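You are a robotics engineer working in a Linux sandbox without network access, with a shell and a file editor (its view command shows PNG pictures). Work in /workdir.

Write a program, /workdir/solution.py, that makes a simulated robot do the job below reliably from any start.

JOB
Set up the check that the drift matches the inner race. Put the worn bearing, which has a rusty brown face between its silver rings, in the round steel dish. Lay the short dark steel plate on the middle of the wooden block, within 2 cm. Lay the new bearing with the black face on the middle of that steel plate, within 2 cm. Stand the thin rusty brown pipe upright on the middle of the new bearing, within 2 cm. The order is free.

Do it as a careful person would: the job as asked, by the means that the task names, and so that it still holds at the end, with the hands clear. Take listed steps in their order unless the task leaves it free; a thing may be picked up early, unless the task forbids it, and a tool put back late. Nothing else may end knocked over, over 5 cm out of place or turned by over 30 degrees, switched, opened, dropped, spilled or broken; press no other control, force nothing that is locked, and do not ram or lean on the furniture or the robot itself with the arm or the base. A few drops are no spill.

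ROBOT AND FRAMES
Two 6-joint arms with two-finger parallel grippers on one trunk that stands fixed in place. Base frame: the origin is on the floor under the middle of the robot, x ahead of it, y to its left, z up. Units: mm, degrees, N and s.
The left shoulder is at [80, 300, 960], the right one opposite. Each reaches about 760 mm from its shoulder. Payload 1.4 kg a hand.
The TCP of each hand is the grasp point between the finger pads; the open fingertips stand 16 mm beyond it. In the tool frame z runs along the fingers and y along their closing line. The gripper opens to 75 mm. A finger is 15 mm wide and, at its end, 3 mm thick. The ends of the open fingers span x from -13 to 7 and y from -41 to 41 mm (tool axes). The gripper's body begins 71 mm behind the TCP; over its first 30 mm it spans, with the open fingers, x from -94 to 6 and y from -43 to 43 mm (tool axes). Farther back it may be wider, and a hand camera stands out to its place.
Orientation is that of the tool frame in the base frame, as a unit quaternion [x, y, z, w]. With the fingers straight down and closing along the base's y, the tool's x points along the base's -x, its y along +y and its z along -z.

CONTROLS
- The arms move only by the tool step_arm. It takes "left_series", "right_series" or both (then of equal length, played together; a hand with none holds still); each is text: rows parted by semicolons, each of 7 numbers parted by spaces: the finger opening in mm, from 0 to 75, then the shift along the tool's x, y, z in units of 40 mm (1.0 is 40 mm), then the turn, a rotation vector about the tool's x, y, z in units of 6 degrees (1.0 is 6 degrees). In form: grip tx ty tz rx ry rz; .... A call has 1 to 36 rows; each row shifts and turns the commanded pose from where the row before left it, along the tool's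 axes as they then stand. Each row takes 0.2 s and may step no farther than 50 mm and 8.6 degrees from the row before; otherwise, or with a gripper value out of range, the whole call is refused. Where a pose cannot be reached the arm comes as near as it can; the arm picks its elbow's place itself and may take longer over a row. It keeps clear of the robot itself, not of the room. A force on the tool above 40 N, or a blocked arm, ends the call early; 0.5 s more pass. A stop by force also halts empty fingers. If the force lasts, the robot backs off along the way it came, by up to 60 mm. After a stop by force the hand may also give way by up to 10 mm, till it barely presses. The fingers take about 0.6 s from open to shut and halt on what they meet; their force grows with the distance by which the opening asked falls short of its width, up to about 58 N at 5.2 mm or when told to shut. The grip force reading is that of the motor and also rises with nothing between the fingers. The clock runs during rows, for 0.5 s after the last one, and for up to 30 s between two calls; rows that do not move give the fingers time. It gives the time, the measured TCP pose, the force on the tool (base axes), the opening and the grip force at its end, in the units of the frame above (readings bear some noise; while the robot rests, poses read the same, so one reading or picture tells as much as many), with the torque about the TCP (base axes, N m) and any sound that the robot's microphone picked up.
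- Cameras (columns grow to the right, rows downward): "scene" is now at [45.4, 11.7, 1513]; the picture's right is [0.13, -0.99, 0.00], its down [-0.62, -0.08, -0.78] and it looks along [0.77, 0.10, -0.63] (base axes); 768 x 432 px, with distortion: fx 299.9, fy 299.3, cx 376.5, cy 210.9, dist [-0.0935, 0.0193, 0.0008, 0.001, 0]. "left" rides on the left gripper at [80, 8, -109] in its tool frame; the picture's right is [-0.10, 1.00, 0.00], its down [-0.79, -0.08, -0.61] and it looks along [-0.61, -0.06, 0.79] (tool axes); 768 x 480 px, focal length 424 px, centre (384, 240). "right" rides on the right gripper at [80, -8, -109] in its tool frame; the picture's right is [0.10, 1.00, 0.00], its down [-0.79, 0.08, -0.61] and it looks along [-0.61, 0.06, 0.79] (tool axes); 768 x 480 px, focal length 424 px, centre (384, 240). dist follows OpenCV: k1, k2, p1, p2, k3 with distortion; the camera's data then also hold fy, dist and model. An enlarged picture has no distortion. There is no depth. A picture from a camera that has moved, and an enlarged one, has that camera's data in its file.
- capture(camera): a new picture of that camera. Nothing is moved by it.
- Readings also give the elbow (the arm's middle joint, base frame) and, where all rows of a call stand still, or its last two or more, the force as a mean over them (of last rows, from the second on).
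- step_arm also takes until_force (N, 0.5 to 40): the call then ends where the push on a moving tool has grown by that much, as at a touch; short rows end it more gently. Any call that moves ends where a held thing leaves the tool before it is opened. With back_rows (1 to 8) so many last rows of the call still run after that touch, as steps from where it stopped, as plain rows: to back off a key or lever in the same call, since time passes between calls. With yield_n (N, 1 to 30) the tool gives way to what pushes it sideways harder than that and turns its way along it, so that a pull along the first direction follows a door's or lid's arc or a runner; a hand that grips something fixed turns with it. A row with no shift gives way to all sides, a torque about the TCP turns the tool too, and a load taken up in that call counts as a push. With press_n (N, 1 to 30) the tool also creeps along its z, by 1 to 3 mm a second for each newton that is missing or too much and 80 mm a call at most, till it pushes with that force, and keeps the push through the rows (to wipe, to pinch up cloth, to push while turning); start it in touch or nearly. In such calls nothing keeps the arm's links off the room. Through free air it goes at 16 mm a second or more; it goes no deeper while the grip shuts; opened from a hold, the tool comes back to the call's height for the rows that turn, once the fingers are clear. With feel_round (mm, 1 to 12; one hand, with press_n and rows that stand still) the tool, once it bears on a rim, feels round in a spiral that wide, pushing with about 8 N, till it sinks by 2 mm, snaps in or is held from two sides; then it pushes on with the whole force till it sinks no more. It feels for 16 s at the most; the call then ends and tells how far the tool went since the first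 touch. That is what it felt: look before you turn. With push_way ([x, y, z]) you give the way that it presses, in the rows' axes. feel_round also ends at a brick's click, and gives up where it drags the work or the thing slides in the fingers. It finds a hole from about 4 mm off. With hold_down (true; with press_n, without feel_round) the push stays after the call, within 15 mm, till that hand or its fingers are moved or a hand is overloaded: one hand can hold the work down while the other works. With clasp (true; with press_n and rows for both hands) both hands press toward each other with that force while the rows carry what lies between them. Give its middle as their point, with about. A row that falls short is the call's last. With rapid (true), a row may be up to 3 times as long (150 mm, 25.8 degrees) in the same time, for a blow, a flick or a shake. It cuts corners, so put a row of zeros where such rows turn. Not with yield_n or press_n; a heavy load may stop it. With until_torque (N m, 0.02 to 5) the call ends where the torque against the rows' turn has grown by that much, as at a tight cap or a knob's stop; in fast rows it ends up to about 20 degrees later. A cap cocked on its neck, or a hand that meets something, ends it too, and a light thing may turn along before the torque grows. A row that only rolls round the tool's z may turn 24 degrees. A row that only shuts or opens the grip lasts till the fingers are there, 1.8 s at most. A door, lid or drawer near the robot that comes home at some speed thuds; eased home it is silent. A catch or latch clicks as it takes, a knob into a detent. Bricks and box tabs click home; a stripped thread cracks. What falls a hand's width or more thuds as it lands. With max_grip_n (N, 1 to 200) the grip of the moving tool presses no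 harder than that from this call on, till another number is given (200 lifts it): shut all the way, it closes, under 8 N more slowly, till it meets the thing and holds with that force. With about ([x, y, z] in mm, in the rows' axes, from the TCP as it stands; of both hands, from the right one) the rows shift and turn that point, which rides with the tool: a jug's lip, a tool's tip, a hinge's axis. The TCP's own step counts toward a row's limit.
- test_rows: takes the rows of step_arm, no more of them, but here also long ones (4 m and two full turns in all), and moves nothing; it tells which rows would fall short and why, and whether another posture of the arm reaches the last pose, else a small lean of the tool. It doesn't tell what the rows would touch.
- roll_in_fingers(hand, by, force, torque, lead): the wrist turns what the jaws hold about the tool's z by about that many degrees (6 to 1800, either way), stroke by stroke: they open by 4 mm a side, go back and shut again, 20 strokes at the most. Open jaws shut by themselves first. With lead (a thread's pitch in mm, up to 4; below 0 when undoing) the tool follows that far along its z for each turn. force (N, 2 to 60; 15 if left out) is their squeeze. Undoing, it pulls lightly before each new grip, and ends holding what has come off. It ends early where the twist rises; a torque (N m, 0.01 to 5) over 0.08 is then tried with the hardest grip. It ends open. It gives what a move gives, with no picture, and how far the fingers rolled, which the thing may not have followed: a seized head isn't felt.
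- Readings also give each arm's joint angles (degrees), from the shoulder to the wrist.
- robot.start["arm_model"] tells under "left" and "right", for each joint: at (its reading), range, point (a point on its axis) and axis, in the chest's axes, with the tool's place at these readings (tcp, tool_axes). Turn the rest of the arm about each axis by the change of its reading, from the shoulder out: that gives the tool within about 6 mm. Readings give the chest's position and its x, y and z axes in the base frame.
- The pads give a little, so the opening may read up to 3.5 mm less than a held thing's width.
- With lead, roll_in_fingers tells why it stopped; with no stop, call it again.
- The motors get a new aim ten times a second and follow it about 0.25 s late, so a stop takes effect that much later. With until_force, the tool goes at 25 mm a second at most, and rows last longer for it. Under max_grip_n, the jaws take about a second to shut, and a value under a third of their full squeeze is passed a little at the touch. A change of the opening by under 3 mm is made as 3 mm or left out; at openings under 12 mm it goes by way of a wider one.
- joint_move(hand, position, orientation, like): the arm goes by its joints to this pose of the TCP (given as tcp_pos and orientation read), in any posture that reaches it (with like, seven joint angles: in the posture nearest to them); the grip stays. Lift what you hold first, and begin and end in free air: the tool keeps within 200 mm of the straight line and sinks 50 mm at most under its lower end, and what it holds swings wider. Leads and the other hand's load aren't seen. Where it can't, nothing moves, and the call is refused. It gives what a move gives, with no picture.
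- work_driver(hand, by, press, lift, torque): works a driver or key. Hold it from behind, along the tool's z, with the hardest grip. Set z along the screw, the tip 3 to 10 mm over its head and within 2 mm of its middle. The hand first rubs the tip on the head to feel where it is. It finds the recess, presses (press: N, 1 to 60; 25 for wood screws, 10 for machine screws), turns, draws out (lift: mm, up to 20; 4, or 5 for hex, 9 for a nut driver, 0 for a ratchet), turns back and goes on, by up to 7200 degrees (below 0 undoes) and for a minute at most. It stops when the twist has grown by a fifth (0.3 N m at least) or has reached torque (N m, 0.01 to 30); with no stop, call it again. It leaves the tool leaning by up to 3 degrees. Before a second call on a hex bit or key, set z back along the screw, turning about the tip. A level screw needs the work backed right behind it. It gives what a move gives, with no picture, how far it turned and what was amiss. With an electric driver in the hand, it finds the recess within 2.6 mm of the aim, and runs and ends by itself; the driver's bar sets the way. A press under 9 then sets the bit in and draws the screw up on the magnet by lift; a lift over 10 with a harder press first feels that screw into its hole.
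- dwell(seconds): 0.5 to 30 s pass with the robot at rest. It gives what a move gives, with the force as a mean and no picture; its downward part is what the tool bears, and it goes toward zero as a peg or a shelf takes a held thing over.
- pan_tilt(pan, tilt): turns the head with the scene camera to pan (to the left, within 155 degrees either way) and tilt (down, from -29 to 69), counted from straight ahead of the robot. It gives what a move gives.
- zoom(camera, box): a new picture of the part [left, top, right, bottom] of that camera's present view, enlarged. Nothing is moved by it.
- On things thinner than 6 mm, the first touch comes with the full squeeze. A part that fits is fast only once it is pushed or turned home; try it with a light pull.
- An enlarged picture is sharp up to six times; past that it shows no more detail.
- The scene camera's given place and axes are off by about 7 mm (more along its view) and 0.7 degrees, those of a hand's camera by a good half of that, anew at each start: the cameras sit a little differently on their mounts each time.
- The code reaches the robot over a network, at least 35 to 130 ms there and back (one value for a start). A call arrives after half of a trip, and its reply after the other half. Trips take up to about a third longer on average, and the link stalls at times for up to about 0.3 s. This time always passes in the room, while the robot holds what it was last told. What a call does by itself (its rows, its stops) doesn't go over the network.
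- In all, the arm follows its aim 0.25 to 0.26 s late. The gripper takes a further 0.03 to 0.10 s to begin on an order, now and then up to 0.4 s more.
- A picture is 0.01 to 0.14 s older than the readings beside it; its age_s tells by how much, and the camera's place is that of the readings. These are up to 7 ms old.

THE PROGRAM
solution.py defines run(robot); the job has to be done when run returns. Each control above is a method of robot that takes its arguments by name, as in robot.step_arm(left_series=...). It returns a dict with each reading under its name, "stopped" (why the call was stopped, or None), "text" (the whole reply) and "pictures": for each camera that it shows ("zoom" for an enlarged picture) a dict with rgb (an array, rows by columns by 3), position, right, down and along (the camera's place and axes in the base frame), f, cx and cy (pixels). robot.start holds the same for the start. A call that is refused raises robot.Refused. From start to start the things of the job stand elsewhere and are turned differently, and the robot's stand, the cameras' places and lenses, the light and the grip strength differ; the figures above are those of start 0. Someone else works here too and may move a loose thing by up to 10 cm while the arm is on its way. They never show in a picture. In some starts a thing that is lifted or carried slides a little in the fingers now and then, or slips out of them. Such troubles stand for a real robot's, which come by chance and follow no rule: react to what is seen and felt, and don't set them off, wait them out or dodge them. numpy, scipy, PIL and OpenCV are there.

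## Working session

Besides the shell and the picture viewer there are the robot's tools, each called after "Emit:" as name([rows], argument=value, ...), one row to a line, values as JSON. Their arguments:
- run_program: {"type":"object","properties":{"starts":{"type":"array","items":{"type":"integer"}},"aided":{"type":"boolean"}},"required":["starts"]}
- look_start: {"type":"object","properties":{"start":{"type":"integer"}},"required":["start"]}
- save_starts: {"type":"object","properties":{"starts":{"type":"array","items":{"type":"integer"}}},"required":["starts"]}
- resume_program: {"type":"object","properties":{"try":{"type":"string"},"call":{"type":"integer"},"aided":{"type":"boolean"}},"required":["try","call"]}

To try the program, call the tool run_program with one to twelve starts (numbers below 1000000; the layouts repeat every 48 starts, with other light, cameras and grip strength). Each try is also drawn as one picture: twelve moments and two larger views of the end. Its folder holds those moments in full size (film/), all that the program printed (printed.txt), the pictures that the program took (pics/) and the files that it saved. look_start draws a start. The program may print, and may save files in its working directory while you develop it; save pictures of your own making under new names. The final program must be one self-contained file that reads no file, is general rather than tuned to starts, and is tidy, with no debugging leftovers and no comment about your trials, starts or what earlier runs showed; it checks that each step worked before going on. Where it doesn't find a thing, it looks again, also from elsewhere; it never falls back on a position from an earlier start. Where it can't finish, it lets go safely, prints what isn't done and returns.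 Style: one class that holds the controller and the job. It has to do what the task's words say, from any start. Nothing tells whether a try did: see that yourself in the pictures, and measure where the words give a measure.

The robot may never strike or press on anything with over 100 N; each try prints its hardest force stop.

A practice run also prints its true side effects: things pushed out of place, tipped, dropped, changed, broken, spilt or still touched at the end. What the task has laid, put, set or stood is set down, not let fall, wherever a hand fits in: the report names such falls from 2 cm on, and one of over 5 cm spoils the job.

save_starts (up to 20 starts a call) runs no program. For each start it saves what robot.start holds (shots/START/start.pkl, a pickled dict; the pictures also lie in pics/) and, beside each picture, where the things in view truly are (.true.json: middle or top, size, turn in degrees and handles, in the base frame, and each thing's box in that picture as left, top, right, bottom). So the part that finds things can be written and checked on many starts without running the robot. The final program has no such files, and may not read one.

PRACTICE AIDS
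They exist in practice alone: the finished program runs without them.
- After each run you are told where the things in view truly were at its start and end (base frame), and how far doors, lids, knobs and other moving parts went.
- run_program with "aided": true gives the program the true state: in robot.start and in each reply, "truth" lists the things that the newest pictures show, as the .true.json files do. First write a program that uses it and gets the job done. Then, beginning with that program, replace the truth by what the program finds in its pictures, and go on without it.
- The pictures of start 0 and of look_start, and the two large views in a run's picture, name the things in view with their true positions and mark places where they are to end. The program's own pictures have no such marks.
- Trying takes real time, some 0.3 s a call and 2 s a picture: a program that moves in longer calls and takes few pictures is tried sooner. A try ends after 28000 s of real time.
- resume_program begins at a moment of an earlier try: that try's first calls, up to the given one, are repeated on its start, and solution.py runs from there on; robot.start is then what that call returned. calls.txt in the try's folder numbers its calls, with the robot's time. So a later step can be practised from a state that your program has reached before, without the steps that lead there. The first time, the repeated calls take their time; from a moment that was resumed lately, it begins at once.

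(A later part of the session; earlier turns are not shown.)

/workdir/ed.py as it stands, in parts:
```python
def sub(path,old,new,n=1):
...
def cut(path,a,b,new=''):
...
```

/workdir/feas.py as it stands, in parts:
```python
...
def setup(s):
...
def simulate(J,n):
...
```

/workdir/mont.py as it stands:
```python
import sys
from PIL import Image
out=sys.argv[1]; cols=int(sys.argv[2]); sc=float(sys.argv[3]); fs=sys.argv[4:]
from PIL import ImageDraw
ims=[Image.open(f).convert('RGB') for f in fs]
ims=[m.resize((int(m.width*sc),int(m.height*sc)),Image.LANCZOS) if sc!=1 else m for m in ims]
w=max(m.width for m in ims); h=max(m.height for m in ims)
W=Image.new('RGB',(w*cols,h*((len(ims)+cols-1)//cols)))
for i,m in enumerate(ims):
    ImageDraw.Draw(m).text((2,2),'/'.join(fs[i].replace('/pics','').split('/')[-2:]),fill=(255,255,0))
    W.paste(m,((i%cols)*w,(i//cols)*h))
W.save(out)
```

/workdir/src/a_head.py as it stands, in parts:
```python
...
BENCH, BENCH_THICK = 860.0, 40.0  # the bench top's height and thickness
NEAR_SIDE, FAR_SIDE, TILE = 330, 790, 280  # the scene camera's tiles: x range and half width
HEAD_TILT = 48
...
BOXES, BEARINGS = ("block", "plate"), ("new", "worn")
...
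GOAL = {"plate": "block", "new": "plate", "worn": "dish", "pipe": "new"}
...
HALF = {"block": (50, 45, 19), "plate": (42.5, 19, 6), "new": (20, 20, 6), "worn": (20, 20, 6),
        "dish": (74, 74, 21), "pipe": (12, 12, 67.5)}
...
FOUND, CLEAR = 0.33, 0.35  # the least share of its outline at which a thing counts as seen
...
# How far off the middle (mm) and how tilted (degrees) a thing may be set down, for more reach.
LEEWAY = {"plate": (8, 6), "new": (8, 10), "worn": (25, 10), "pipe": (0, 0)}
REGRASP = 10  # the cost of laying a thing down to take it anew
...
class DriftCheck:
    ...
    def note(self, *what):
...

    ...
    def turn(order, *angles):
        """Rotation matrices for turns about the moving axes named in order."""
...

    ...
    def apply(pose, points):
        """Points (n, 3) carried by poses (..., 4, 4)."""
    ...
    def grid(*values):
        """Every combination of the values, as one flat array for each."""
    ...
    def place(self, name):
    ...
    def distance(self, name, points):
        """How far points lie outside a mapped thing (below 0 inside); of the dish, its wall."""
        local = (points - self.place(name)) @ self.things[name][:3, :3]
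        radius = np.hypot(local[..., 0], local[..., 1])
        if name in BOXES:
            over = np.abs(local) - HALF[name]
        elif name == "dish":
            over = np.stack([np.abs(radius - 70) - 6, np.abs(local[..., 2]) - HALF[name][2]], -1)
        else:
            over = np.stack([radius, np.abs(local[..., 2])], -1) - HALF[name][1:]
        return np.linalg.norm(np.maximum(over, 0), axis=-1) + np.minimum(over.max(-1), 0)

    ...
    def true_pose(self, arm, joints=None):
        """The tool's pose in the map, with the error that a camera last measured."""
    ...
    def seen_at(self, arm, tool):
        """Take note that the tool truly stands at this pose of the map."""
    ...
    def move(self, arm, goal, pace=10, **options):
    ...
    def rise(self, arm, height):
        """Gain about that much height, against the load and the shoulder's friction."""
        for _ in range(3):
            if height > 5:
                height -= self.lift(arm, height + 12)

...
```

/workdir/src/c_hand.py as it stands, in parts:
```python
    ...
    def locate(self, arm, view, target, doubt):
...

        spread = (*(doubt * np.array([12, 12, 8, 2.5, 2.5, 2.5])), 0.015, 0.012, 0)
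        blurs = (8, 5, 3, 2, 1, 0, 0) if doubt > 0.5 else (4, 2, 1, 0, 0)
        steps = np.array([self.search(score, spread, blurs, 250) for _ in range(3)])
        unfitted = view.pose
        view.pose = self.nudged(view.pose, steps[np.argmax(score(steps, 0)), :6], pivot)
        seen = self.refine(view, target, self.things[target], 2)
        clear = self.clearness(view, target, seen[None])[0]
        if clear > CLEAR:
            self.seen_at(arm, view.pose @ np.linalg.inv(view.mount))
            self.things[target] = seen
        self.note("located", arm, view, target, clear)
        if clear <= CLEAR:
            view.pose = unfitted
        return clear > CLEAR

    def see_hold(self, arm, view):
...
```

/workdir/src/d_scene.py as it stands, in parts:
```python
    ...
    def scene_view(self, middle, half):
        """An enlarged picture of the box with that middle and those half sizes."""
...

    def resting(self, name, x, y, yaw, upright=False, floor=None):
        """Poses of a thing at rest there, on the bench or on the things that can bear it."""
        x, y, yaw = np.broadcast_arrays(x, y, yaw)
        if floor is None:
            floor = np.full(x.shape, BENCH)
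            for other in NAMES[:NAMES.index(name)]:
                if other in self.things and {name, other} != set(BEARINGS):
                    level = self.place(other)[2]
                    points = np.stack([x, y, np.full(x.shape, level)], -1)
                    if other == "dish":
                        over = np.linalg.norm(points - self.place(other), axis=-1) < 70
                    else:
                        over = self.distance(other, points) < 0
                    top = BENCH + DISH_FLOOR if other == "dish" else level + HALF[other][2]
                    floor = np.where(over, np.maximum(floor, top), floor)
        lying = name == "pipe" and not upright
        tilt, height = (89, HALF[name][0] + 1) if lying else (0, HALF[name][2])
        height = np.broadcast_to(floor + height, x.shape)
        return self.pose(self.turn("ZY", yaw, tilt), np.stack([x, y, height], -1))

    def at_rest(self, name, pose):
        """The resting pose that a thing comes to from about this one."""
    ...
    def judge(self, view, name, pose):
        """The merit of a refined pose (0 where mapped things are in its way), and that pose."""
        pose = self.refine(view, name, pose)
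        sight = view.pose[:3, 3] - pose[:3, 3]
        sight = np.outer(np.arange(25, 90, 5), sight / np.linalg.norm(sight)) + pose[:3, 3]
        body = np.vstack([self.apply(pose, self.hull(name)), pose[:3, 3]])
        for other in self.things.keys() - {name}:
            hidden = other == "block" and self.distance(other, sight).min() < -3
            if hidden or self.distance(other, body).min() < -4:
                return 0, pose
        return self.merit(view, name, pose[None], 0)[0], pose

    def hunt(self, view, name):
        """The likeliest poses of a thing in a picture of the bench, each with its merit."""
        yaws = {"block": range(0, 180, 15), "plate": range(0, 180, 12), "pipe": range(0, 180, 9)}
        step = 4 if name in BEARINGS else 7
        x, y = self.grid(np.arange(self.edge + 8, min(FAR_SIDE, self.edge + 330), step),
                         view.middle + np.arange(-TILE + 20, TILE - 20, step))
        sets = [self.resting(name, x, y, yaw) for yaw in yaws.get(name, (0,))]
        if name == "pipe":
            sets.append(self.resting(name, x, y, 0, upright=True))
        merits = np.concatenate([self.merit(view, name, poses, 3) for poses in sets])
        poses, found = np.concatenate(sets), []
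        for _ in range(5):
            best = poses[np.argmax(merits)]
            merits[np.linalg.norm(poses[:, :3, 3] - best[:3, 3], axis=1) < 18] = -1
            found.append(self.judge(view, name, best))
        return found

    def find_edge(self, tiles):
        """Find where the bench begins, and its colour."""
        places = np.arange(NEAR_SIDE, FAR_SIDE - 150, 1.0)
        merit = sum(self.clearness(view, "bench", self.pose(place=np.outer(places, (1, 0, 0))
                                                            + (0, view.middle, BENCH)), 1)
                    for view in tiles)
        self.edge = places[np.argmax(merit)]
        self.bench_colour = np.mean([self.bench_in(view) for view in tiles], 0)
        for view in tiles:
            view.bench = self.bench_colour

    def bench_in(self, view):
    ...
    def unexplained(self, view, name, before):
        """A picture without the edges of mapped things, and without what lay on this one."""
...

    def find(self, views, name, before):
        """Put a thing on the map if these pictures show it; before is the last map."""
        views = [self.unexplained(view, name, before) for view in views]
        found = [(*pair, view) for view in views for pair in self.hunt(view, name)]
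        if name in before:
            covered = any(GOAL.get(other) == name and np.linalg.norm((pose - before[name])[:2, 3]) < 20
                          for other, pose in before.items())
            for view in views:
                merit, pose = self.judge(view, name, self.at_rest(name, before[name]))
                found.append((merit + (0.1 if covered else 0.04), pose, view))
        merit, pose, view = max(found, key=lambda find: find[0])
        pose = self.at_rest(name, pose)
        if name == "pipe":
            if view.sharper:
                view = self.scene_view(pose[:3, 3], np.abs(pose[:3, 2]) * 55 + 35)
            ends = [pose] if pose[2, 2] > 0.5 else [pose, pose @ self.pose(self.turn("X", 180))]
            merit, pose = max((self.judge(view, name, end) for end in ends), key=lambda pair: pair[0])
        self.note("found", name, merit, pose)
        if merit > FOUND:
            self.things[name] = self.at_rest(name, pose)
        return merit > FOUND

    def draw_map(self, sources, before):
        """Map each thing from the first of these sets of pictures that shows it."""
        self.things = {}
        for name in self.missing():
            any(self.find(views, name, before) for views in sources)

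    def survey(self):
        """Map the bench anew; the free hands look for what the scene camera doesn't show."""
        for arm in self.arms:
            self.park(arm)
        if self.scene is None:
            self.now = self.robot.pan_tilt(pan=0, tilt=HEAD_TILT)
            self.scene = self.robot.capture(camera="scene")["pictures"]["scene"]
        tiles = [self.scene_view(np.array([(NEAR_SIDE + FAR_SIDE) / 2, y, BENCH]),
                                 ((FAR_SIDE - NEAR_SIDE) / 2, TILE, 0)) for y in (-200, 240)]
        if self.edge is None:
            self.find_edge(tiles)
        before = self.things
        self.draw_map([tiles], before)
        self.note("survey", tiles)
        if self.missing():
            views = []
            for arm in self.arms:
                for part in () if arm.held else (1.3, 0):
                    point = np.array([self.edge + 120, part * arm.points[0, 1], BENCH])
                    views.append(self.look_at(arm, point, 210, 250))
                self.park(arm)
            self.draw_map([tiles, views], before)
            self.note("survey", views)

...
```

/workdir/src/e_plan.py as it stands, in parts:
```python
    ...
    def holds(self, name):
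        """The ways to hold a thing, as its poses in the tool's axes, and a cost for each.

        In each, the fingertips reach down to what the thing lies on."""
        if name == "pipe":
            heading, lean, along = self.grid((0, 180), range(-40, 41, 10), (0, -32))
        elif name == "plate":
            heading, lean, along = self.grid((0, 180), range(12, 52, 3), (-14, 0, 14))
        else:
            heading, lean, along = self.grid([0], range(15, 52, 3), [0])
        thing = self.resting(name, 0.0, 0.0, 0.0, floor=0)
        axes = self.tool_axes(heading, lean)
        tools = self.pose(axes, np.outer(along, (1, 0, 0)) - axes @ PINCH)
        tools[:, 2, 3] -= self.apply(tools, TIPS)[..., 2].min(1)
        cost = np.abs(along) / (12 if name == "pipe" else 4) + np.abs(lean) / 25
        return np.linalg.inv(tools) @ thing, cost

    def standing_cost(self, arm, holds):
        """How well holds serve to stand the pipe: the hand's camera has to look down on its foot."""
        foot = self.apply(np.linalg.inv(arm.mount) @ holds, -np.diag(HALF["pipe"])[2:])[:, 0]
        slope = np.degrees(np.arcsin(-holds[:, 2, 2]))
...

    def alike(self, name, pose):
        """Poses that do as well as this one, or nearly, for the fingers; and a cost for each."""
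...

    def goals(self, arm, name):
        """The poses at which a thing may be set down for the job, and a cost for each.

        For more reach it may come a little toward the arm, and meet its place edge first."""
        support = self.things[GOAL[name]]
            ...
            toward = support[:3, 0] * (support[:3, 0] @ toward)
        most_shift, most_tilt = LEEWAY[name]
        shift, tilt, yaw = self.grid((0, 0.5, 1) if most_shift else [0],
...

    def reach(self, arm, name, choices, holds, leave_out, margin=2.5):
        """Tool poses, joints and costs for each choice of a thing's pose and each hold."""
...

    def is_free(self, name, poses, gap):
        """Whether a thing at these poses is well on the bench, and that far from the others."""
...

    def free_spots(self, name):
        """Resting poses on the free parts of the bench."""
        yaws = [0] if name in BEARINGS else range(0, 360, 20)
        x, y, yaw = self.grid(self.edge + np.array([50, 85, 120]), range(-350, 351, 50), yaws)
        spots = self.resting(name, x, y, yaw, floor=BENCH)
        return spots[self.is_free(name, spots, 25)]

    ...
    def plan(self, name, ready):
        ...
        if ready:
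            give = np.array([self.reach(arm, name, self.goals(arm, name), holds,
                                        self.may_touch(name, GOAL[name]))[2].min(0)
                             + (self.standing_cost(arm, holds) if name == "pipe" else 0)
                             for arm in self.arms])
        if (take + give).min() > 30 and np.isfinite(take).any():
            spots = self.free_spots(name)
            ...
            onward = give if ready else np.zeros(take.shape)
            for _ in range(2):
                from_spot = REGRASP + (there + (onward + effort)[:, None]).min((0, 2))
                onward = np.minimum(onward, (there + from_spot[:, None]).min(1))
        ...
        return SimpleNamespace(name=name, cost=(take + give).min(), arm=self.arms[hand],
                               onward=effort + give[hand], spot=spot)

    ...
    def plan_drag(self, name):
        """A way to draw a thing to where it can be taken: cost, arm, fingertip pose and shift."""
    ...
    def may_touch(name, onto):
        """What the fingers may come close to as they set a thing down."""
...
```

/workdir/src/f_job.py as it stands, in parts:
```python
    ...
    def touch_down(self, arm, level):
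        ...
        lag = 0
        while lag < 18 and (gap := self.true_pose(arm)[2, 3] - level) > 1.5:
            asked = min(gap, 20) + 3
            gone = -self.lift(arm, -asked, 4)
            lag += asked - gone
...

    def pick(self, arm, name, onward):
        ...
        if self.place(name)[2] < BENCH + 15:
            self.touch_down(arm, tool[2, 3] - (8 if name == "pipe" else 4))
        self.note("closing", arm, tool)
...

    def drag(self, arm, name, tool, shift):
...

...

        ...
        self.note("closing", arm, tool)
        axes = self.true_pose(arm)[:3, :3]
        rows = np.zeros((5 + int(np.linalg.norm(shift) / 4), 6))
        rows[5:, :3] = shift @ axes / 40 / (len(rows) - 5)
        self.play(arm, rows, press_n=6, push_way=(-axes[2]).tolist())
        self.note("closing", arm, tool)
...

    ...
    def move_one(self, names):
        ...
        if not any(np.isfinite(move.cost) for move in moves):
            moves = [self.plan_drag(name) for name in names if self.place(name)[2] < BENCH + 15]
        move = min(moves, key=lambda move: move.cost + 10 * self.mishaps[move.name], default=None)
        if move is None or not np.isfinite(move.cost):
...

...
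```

View /workdir/v/a.jpg

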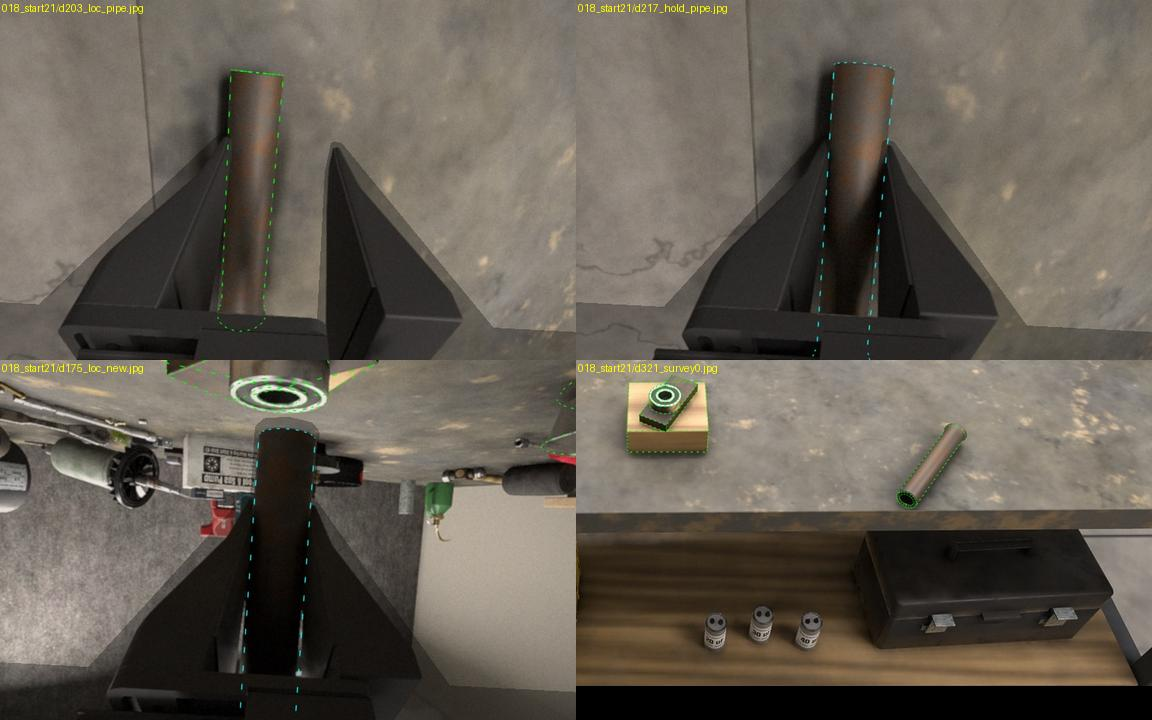

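```bash
cd /workdir && cp solution.py v/sol_keep.py && sed -n '243,254p' runs/018_start39/calls.txt | tr '\n' ';' && cat > solution.py <<'E'
import numpy as np, cv2
def run(robot):
    def shot(tag):
        r=robot.dwell(seconds=0.5)
        c=robot.capture(camera='scene')['pictures']['scene']
        p=np.array(r['right_tcp_pos'])+(-22,-20,0)-c['position']
        l=np.array([c['right'],c['down'],c['along']])@p
        K=np.array([[c['f'],0,c['cx']],[0,c['fy'],c['cy']],[0,0,1]])
        u=cv2.projectPoints(l[None],np.zeros(3),np.zeros(3),K,np.array(c['dist'],float))[0][0,0]
        z=robot.zoom(camera='scene',box=[int(u[0]-48),int(u[1]-27),int(u[0]+48),int(u[1]+27)])['pictures']['zoom']
        cv2.imwrite(tag+'.png',np.array(z['rgb'])[:,:,::-1]); print(tag,r['right_finger_gap'],r['right_finger_force'])
    shot('a')
    robot.step_arm(right_series='0 0 0 0 0 0 0;0 0 0 0 0 0 0')
    shot('b')
    robot.step_arm(right_series=';'.join(['0 0 0 -0.2 0 0 0']*6))
    shot('c')
E
```

```text
243 456.3 s step_arm;244 457.9 s step_arm;245 459.2 s step_arm;246 460.4 s step_arm;247 462.1 s step_arm;248 464.1 s step_arm;249 465.3 s step_arm;250 465.3 s capture;251 473.3 s step_arm;252 474.6 s step_arm;253 474.7 s capture;254 477.6 s step_arm;
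```

Emit:
resume_program(try="018_start39", call=245)

```text
start 39: the program ran to its end; ended at 466 s after 11 calls; force stops 0; side effects: drift pipe is still touched; picture: runs/019_start39/film.png
truly, at the start (base frame, mm): worn bearing middle [717.0, -58.0, 866.0], turned -23.0 degrees; dish top [655.0, 77.0, 874.0], turned -83.0 degrees; short press plate middle [546.0, -110.0, 866.0], turned -90.0 degrees; hardwood block top [670.0, -158.0, 898.0], turned -90.0 degrees; new bearing middle [615.0, -56.0, 866.0], turned -69.0 degrees; steel drift pipe middle [574.0, -276.0, 872.0], turned -85.0 degrees; hardwood block middle [670.0, -158.0, 879.0], turned -90.0 degrees; new bearing inner race middle [615.0, -56.0, 866.0], turned to 0.0 degrees (shut 0.0, open 360.0); steel parts dish middle [655.0, 77.0, 881.0], turned -83.0 degrees; worn bearing inner race middle [717.0, -58.0, 866.0], turned to 0.0 degrees (shut 0.0, open 360.0); long nut driver middle [798.0, 387.0, 871.0], turned -90.0 degrees
truly, at the end (base frame, mm): worn bearing middle [657.0, 80.0, 880.0], turned 11.0 degrees; dish top [655.0, 77.0, 874.0], turned -83.0 degrees; short press plate middle [672.0, -159.0, 904.0], turned -159.0 degrees; hardwood block top [670.0, -158.0, 898.0], turned -90.0 degrees; new bearing middle [674.0, -162.0, 916.0], turned -80.0 degrees; steel drift pipe middle [602.0, -354.0, 879.0], turned -77.0 degrees; hardwood block middle [670.0, -158.0, 879.0], turned -90.0 degrees; new bearing inner race middle [674.0, -162.0, 916.0], turned to -0.0 degrees (shut 0.0, open 360.0); pump seal plate middle [928.0, -345.0, 894.0], turned -105.0 degrees; front puller jaw middle [1017.0, -393.0, 873.0], turned to -0.3 degrees (shut -6.0,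 open 28.0); steel parts dish middle [655.0, 77.0, 881.0], turned -83.0 degrees; worn bearing inner race middle [657.0, 80.0, 880.0], turned to -7.8 degrees (shut 0.0, open 360.0); puller spindle middle [1043.0, -379.0, 886.0], slid to 0.0 (shut -60.0, open 2.0); upper puller jaw middle [1043.0, -392.0, 936.0], turned to 21.0 degrees (shut -6.0, open 28.0); bearing puller middle [1043.0, -446.0, 903.0], turned -90.0 degrees
truly, parts that move: new bearing inner race turns from 0 (shut) to 360 (open) degrees: 0 at the start, 0 to 0 on the way, -0 at the end; worn bearing inner race turns from 0 (shut) to 360 (open) degrees: 0 at the start, -7.8 to 0 on the way, -7.8 at the end; front puller jaw turns from -6 (shut) to 28 (open) degrees: -0.3 at the start, -0.3 to -0.3 on the way, -0.3 at the end; bearing box lid turns from 0 (shut) to 150 (open) degrees: -0 at the start, -0 to -0 on the way, -0 at the end; puller spindle slides from -60 (shut) to 2 (open) mm: 0 at the start, 0 to 0 on the way, 0 at the end; repair kit box lid turns from 0 (shut) to 150 (open) degrees: -0 at the start, -0 to -0 on the way, -0 at the end; shaft seal box lid turns from 0 (shut) to 150 (open) degrees: -0 at the start, -0 to -0 on the way, -0 at the end; upper puller jaw turns from -6 (shut) to 28 (open) degrees: 21 at the start, 21 to 21 on the way, 21 at the end
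a 43.4 0.1
b 23.5 54.4
c 23.5 54.5
```

```bash
cd /workdir && cp v/sol_keep.py solution.py; R=runs/019_start39; python3 mont.py v/a.jpg 2 0.8 $R/a.png $R/b.png $R/c.png runs/018_start39/d250_hold_pipe.jpg
```

```text
(no output)
```

View /workdir/v/a.jpg

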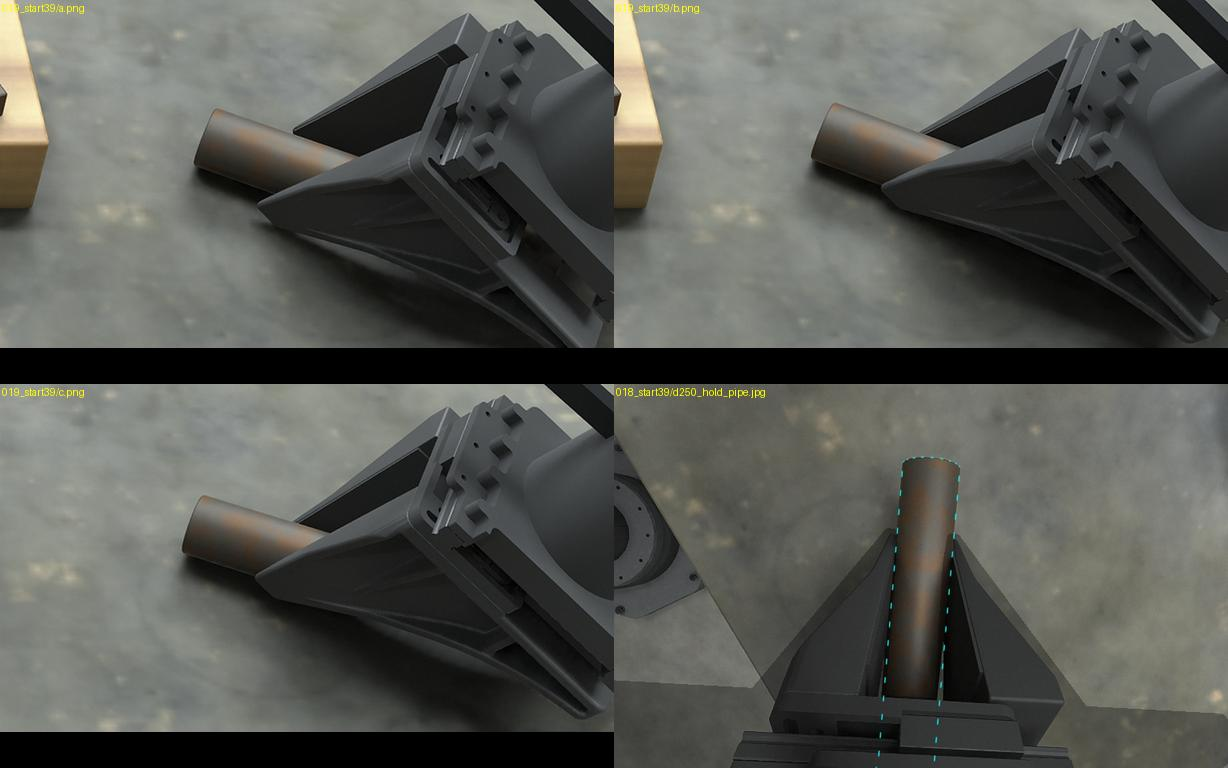

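```bash
cd /workdir && python3 - <<'E'
from ed import *
# tiles
sub('a_head.py',"NEAR_SIDE, FAR_SIDE, TILE = 330, 790, 280  # the scene camera's tiles: x range and half width",
 "NEAR_SIDE, FAR_SIDE, TILE = 330, 1020, 280  # the scene camera's tiles: x range and half width")
sub('d_scene.py','''        tiles = [self.scene_view(np.array([(NEAR_SIDE + FAR_SIDE) / 2, y, BENCH]),
                                 ((FAR_SIDE - NEAR_SIDE) / 2, TILE, 0)) for y in (-200, 240)]
        if self.edge is None:
            self.find_edge(tiles)
        before = self.things
''','''            self.find_edge(self.tiles(NEAR_SIDE))
        tiles, before = self.tiles(self.edge - 40), self.things
''')
sub('d_scene.py','''    def resting(self''','''    def tiles(self, near_side):
        """Two enlarged pictures of the bench, deep enough to show the pipe on its stack."""
        return [self.scene_view(np.array([(near_side + FAR_SIDE) / 2, y, BENCH]),
                                ((FAR_SIDE - near_side) / 2, TILE, 0)) for y in (-200, 240)]

    def resting(self''')
sub('d_scene.py','np.arange(self.edge + 8, min(FAR_SIDE, self.edge + 330), step)','self.edge + np.arange(8, 310, step)')
sub('d_scene.py','np.arange(NEAR_SIDE, FAR_SIDE - 150, 1.0)','np.arange(NEAR_SIDE, NEAR_SIDE + 310, 1.0)')
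sub('d_scene.py','''        for view in tiles:
            view.bench = self.bench_colour
''','')
cut('d_scene.py','    def find(self','    def draw_map','''    def look_closer(self, view, pose):
        """The merit and pose of the pipe from a closer picture, which also tells its ends apart."""
        pose = self.at_rest("pipe", pose)
        if view.sharper:
            view = self.scene_view(pose[:3, 3], np.abs(pose[:3, 2]) * 55 + 35)
        ends = [pose] if pose[2, 2] > 0.5 else [pose, pose @ self.pose(self.turn("X", 180))]
        merit, pose = max((self.judge(view, "pipe", end) for end in ends), key=lambda pair: pair[0])
        return merit, pose, view

    def find(self, views, name, before):
        """Put a thing on the map if these pictures show it; before is the last map."""
        views = [self.unexplained(view, name, before) for view in views]
        found = [(*pair, view) for view in views for pair in self.hunt(view, name)]
        if name in before:
            covered = any(GOAL.get(other) == name and np.linalg.norm((pose - before[name])[:2, 3]) < 20
                          for other, pose in before.items())
            for view in views:
                merit, pose = self.judge(view, name, self.at_rest(name, before[name]))
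                found.append((merit + (0.1 if covered else 0.04), pose, view))
        found.sort(key=lambda find: -find[0])
        if name == "pipe":
            apart = [np.linalg.norm((pose - found[0][1])[:3, 3]) > 8 for _, pose, _ in found]
            found = [self.look_closer(*found[i][:0:-1]) for i in {0, np.argmax(apart)}]
        merit, pose, _ = max(found, key=lambda find: find[0])
        self.note("found", name, merit, pose)
        if merit > FOUND:
            self.things[name] = self.at_rest(name, pose)
        return merit > FOUND

''')
sub('d_scene.py','found = [self.look_closer(*found[i][:0:-1]) for i in {0, np.argmax(apart)}]','found = [self.look_closer(found[i][2], found[i][1]) for i in {0, np.argmax(apart)}]')
# dish as a cone
sub('a_head.py','over = np.stack([np.abs(radius - 70) - 6, np.abs(local[..., 2]) - HALF[name][2]], -1)',
 'from_wall = np.abs(radius - 67 - local[..., 2] / 3) - 3\n            over = np.stack([from_wall, np.abs(local[..., 2]) - HALF[name][2]], -1)')
sub('d_scene.py','self.distance(other, body).min() < -4:','self.distance(other, body).min() < -4:')
# touch
sub('f_job.py','''        while lag < 18 and (gap := self.true_pose(arm)[2, 3] - level) > 1.5:
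            asked = min(gap, 20) + 3
''','''        while lag < 17 and (gap := self.true_pose(arm)[2, 3] - level) > 1.5:
            asked = min(gap + 3, 23 - lag)
''')
sub('f_job.py','tool[2, 3] - (8 if name == "pipe" else 4))','tool[2, 3] - (6 if name == "pipe" else 3))')
# standing margin
sub('a_head.py','"pipe": (0, 0)}','"pipe": (4, 2)}')
sub('e_plan.py','''    def goals(self, arm, name):
        """The poses at which a thing may be set down for the job, and a cost for each.

        For more reach it may come a little toward the arm, and meet its place edge first."""''','''    def goals(self, arm, name, beyond=0):
        """The poses at which a thing may be set down for the job, and a cost for each.

        For more reach it may come a little toward the arm, and meet its place edge first.
        A plan puts them farther away, by beyond, to keep some reach in hand."""''')
cut('e_plan.py','        most_shift, most_tilt','    def reach','''        toward = toward * (1, 1, 0) / np.hypot(*toward[:2])
        most_shift, most_tilt = LEEWAY[name]
        shift, tilt, yaw = self.grid((0, 0.5, 1), (-1, -0.5, 0, 0.5, 1), range(0, 360, 10))
        x, y, _ = (support[:3, 3] + np.outer(shift * most_shift, toward)).T
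        poses = self.resting(name, x, y, yaw, upright=True)
        poses[:, :3, 3] -= beyond * toward
        poses[:, 2, 3] += HALF[name][0] * np.radians(np.abs(tilt) * most_tilt)
        return poses @ self.pose(self.turn("Y", tilt * most_tilt)), 10 * shift ** 2 + 6 * np.abs(tilt)

''')
sub('e_plan.py','''            give = np.array([self.reach(arm, name, self.goals(arm, name), holds,
                                        self.may_touch(name, GOAL[name]))[2].min(0)
                             + (self.standing_cost(arm, holds) if name == "pipe" else 0)
                             for arm in self.arms])
''','''            give = np.array([self.goal_costs(arm, name, holds) for arm in self.arms])
''')
cut('e_plan.py','    def standing_cost','    def alike')
sub('e_plan.py','''    def is_free(self''','''    def goal_costs(self, arm, name, holds):
        """The cost of setting a thing down in its place with each hold."""
        cost, beyond = np.zeros(len(holds)), 0
        if name == "pipe":  # the hand's camera has to look down on the pipe's foot
            foot = self.apply(np.linalg.inv(arm.mount) @ holds, -np.diag(HALF[name])[2:])[:, 0]
            slope = np.degrees(np.arcsin(-holds[:, 2, 2]))
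            in_sight = (holds[:, 0, 2] < 0) & (foot[:, 1] / foot[:, 2] > -0.48) & (slope > 15)
            cost, beyond = np.where(in_sight, np.maximum(0, 30 - slope), np.inf), 14
        fit = np.isfinite(cost)
        cost[fit] += self.reach(arm, name, self.goals(arm, name, beyond), holds[fit],
                                self.may_touch(name, GOAL[name]))[2].min(0)
        return cost

    def is_free(self''')
sub('e_plan.py','''heading, lean, along = self.grid((0, 180), range(-40, 41, 10), (0, -32))''','''heading, lean, along = np.hstack([self.grid((0, 180), range(-30, 46, 15), [0]),
                                              self.grid([0], range(-40, -19, 5), [-32]),
                                              self.grid([180], (20, 30, 40), [-32])])''')
sub('e_plan.py','''        yaws = [0] if name in BEARINGS else range(0, 360, 20)
        x, y, yaw = self.grid(self.edge + np.array([50, 85, 120]), range(-350, 351, 50), yaws)
''','''        yaws = {"pipe": range(0, 360, 10), "plate": range(0, 180, 20)}.get(name, [0])
        x, y, yaw = self.grid(self.edge + np.array([45, 70, 95, 120]), range(-400, 401, 50), yaws)
''')
sub('e_plan.py','for _ in range(2):\n                from_spot','for _ in range(3):\n                from_spot')
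sub('e_plan.py','''onward=effort + give[hand], spot=spot)''','''onward=effort + give[hand], spot=spot, stuck=take.min() > 40)''')
sub('f_job.py','''            moves = [self.plan_drag(name) for name in names if self.place(name)[2] < BENCH + 15]
''','''            moves = [self.plan_drag(move.name) for move in moves
                     if move.stuck and self.place(move.name)[2] < BENCH + 15]
''')
sub('f_job.py','''        axes = self.true_pose(arm)[:3, :3]
        rows = np.zeros((5 + int(np.linalg.norm(shift) / 4), 6))
        rows[5:, :3] = shift @ axes / 40 / (len(rows) - 5)
''','''        axes, length = self.true_pose(arm)[:3, :3], np.linalg.norm(shift)
        rows = np.zeros((10 + int(length / 5), 6))  # it presses first; the arm trails by 20 mm
        rows[5:, :3] = shift * (1 + 20 / length) @ axes / 40 / (len(rows) - 5)
''')
sub('c_hand.py','''        if clear > CLEAR:
            self.seen_at(arm, view.pose @ np.linalg.inv(view.mount))
            self.things[target] = seen
        self.note("located", arm, view, target, clear)
        if clear <= CLEAR:
            view.pose = unfitted
        return clear > CLEAR
''','''        shown = clear > CLEAR - (0 if doubt > 0.5 else 0.07)
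        if shown:
            self.seen_at(arm, view.pose @ np.linalg.inv(view.mount))
            self.things[target] = seen
        self.note("located", arm, view, target, clear)
        if not shown:
            view.pose = unfitted
        return shown
''')
E
cat > t2.py <<'E'
from feas import *
import sys
for s in map(int,sys.argv[1:]):
  for hd in range(-180,180,40):
    J=setup(s)
    for n in ('plate','new','worn'): J.things[n]=J.resting(n,*J.place(GOAL[n])[:2],0.,upright=True)
    J.things['pipe']=J.resting('pipe',J.edge+80.,-300.,float(hd),floor=BENCH); t0=time.time()
    print(s,hd,'|'.join(simulate(J,'pipe')),'%.0fs'%(time.time()-t0),flush=True)
E
sh mk.sh; export OMP_NUM_THREADS=1; (python3 t2.py 21 > v/f1.txt 2>&1 &);  python3 feas.py pipe 0 6 15 21 29 30 43 47 11; sleep 100; cat v/f1.txt
```

```text
0 pi:r20 L15 r60 e69 VIA(45,-200,-90)|pi:r6 L30 r27 e69>L59 e83 o0 2s
6 pi:r46 L40 r38 e79 VIA(45,-200,-90)|pi:r19 L21 r35 e53>L69 e44 o0 1s
15 pi:r26 L45 r26 e103 VIA(70,-250,-110)|pi:r10 L30 r27 e52>L59 e77 o0 1s
21 pi:r26 L45 r26 e101 VIA(70,-200,-100)|pi:r10 L31 r27 e54>L59 e46 o0 1s
29 pi:r25 L45 r26 e103 VIA(70,-250,120)|pi:r10 L30 r27 e51>L59 e57 o0 1s
30 pi:r18 L0 r65 e83 VIA(45,-250,90)|pi:r6 L30 r27 e92>L59 e97 o0 3s
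43 pi:r21 L15 r62 e64 VIA(45,-200,-90)|pi:r8 L30 r27 e70>L59 e48 o0 2s
47 pi:r20 L15 r33 e71 VIA(45,-250,-90)|pi:r6 L30 r22 e66>L59 e92 o0 2s
11 pi:r20 L15 r62 e64 VIA(45,-200,-90)|pi:r6 L30 r27 e70>L59 e60 o0 2s
21 -180 pi:r26 L45 r26 e93 VIA(70,-300,-110)|pi:r10 L31 r27 e58>L59 e46 o0 1s
21 -140 pi:r28 L45 r26 e79 VIA(70,-300,-110)|pi:r10 L31 r27 e58>L59 e46 o0 1s
21 -100 pi:r12 L32 r23 e51>L59 e46 o0 0s
21 -60 pi:DRAG r6 L25 [ -0. -30.]|pi:DRAG r6 L30 [ 26. -15.]|pi:DRAG r6 L30 [-30.   0.]|pi:DRAG r6 L25 [ -0. -30.] 5s
21 -20 pi:DRAG r4 L30 [ 26. -15.]|pi:DRAG r4 L30 [ -0. -30.]|pi:DRAG r4 L35 [ -0. -30.]|pi:DRAG r4 L35 [ -0. -30.] 5s
21 20 pi:DRAG r4 L30 [30.  0.]|pi:DRAG r4 L30 [-15.  26.]|pi:DRAG r4 L30 [ 0. 30.]|pi:DRAG r4 L30 [ 0. 30.] 5s
21 60 pi:DRAG r6 L25 [ 0. 30.]|pi:DRAG r6 L25 [ 0. 30.]|pi:DRAG r6 L30 [ 0. 30.]|pi:DRAG r6 L30 [15. 26.] 5s
21 100 pi:r12 L32 r23 e51>L59 e46 o0 0s
21 140 pi:r28 L45 r26 e78 VIA(70,-300,-110)|pi:r10 L31 r27 e58>L59 e46 o0 1s
```

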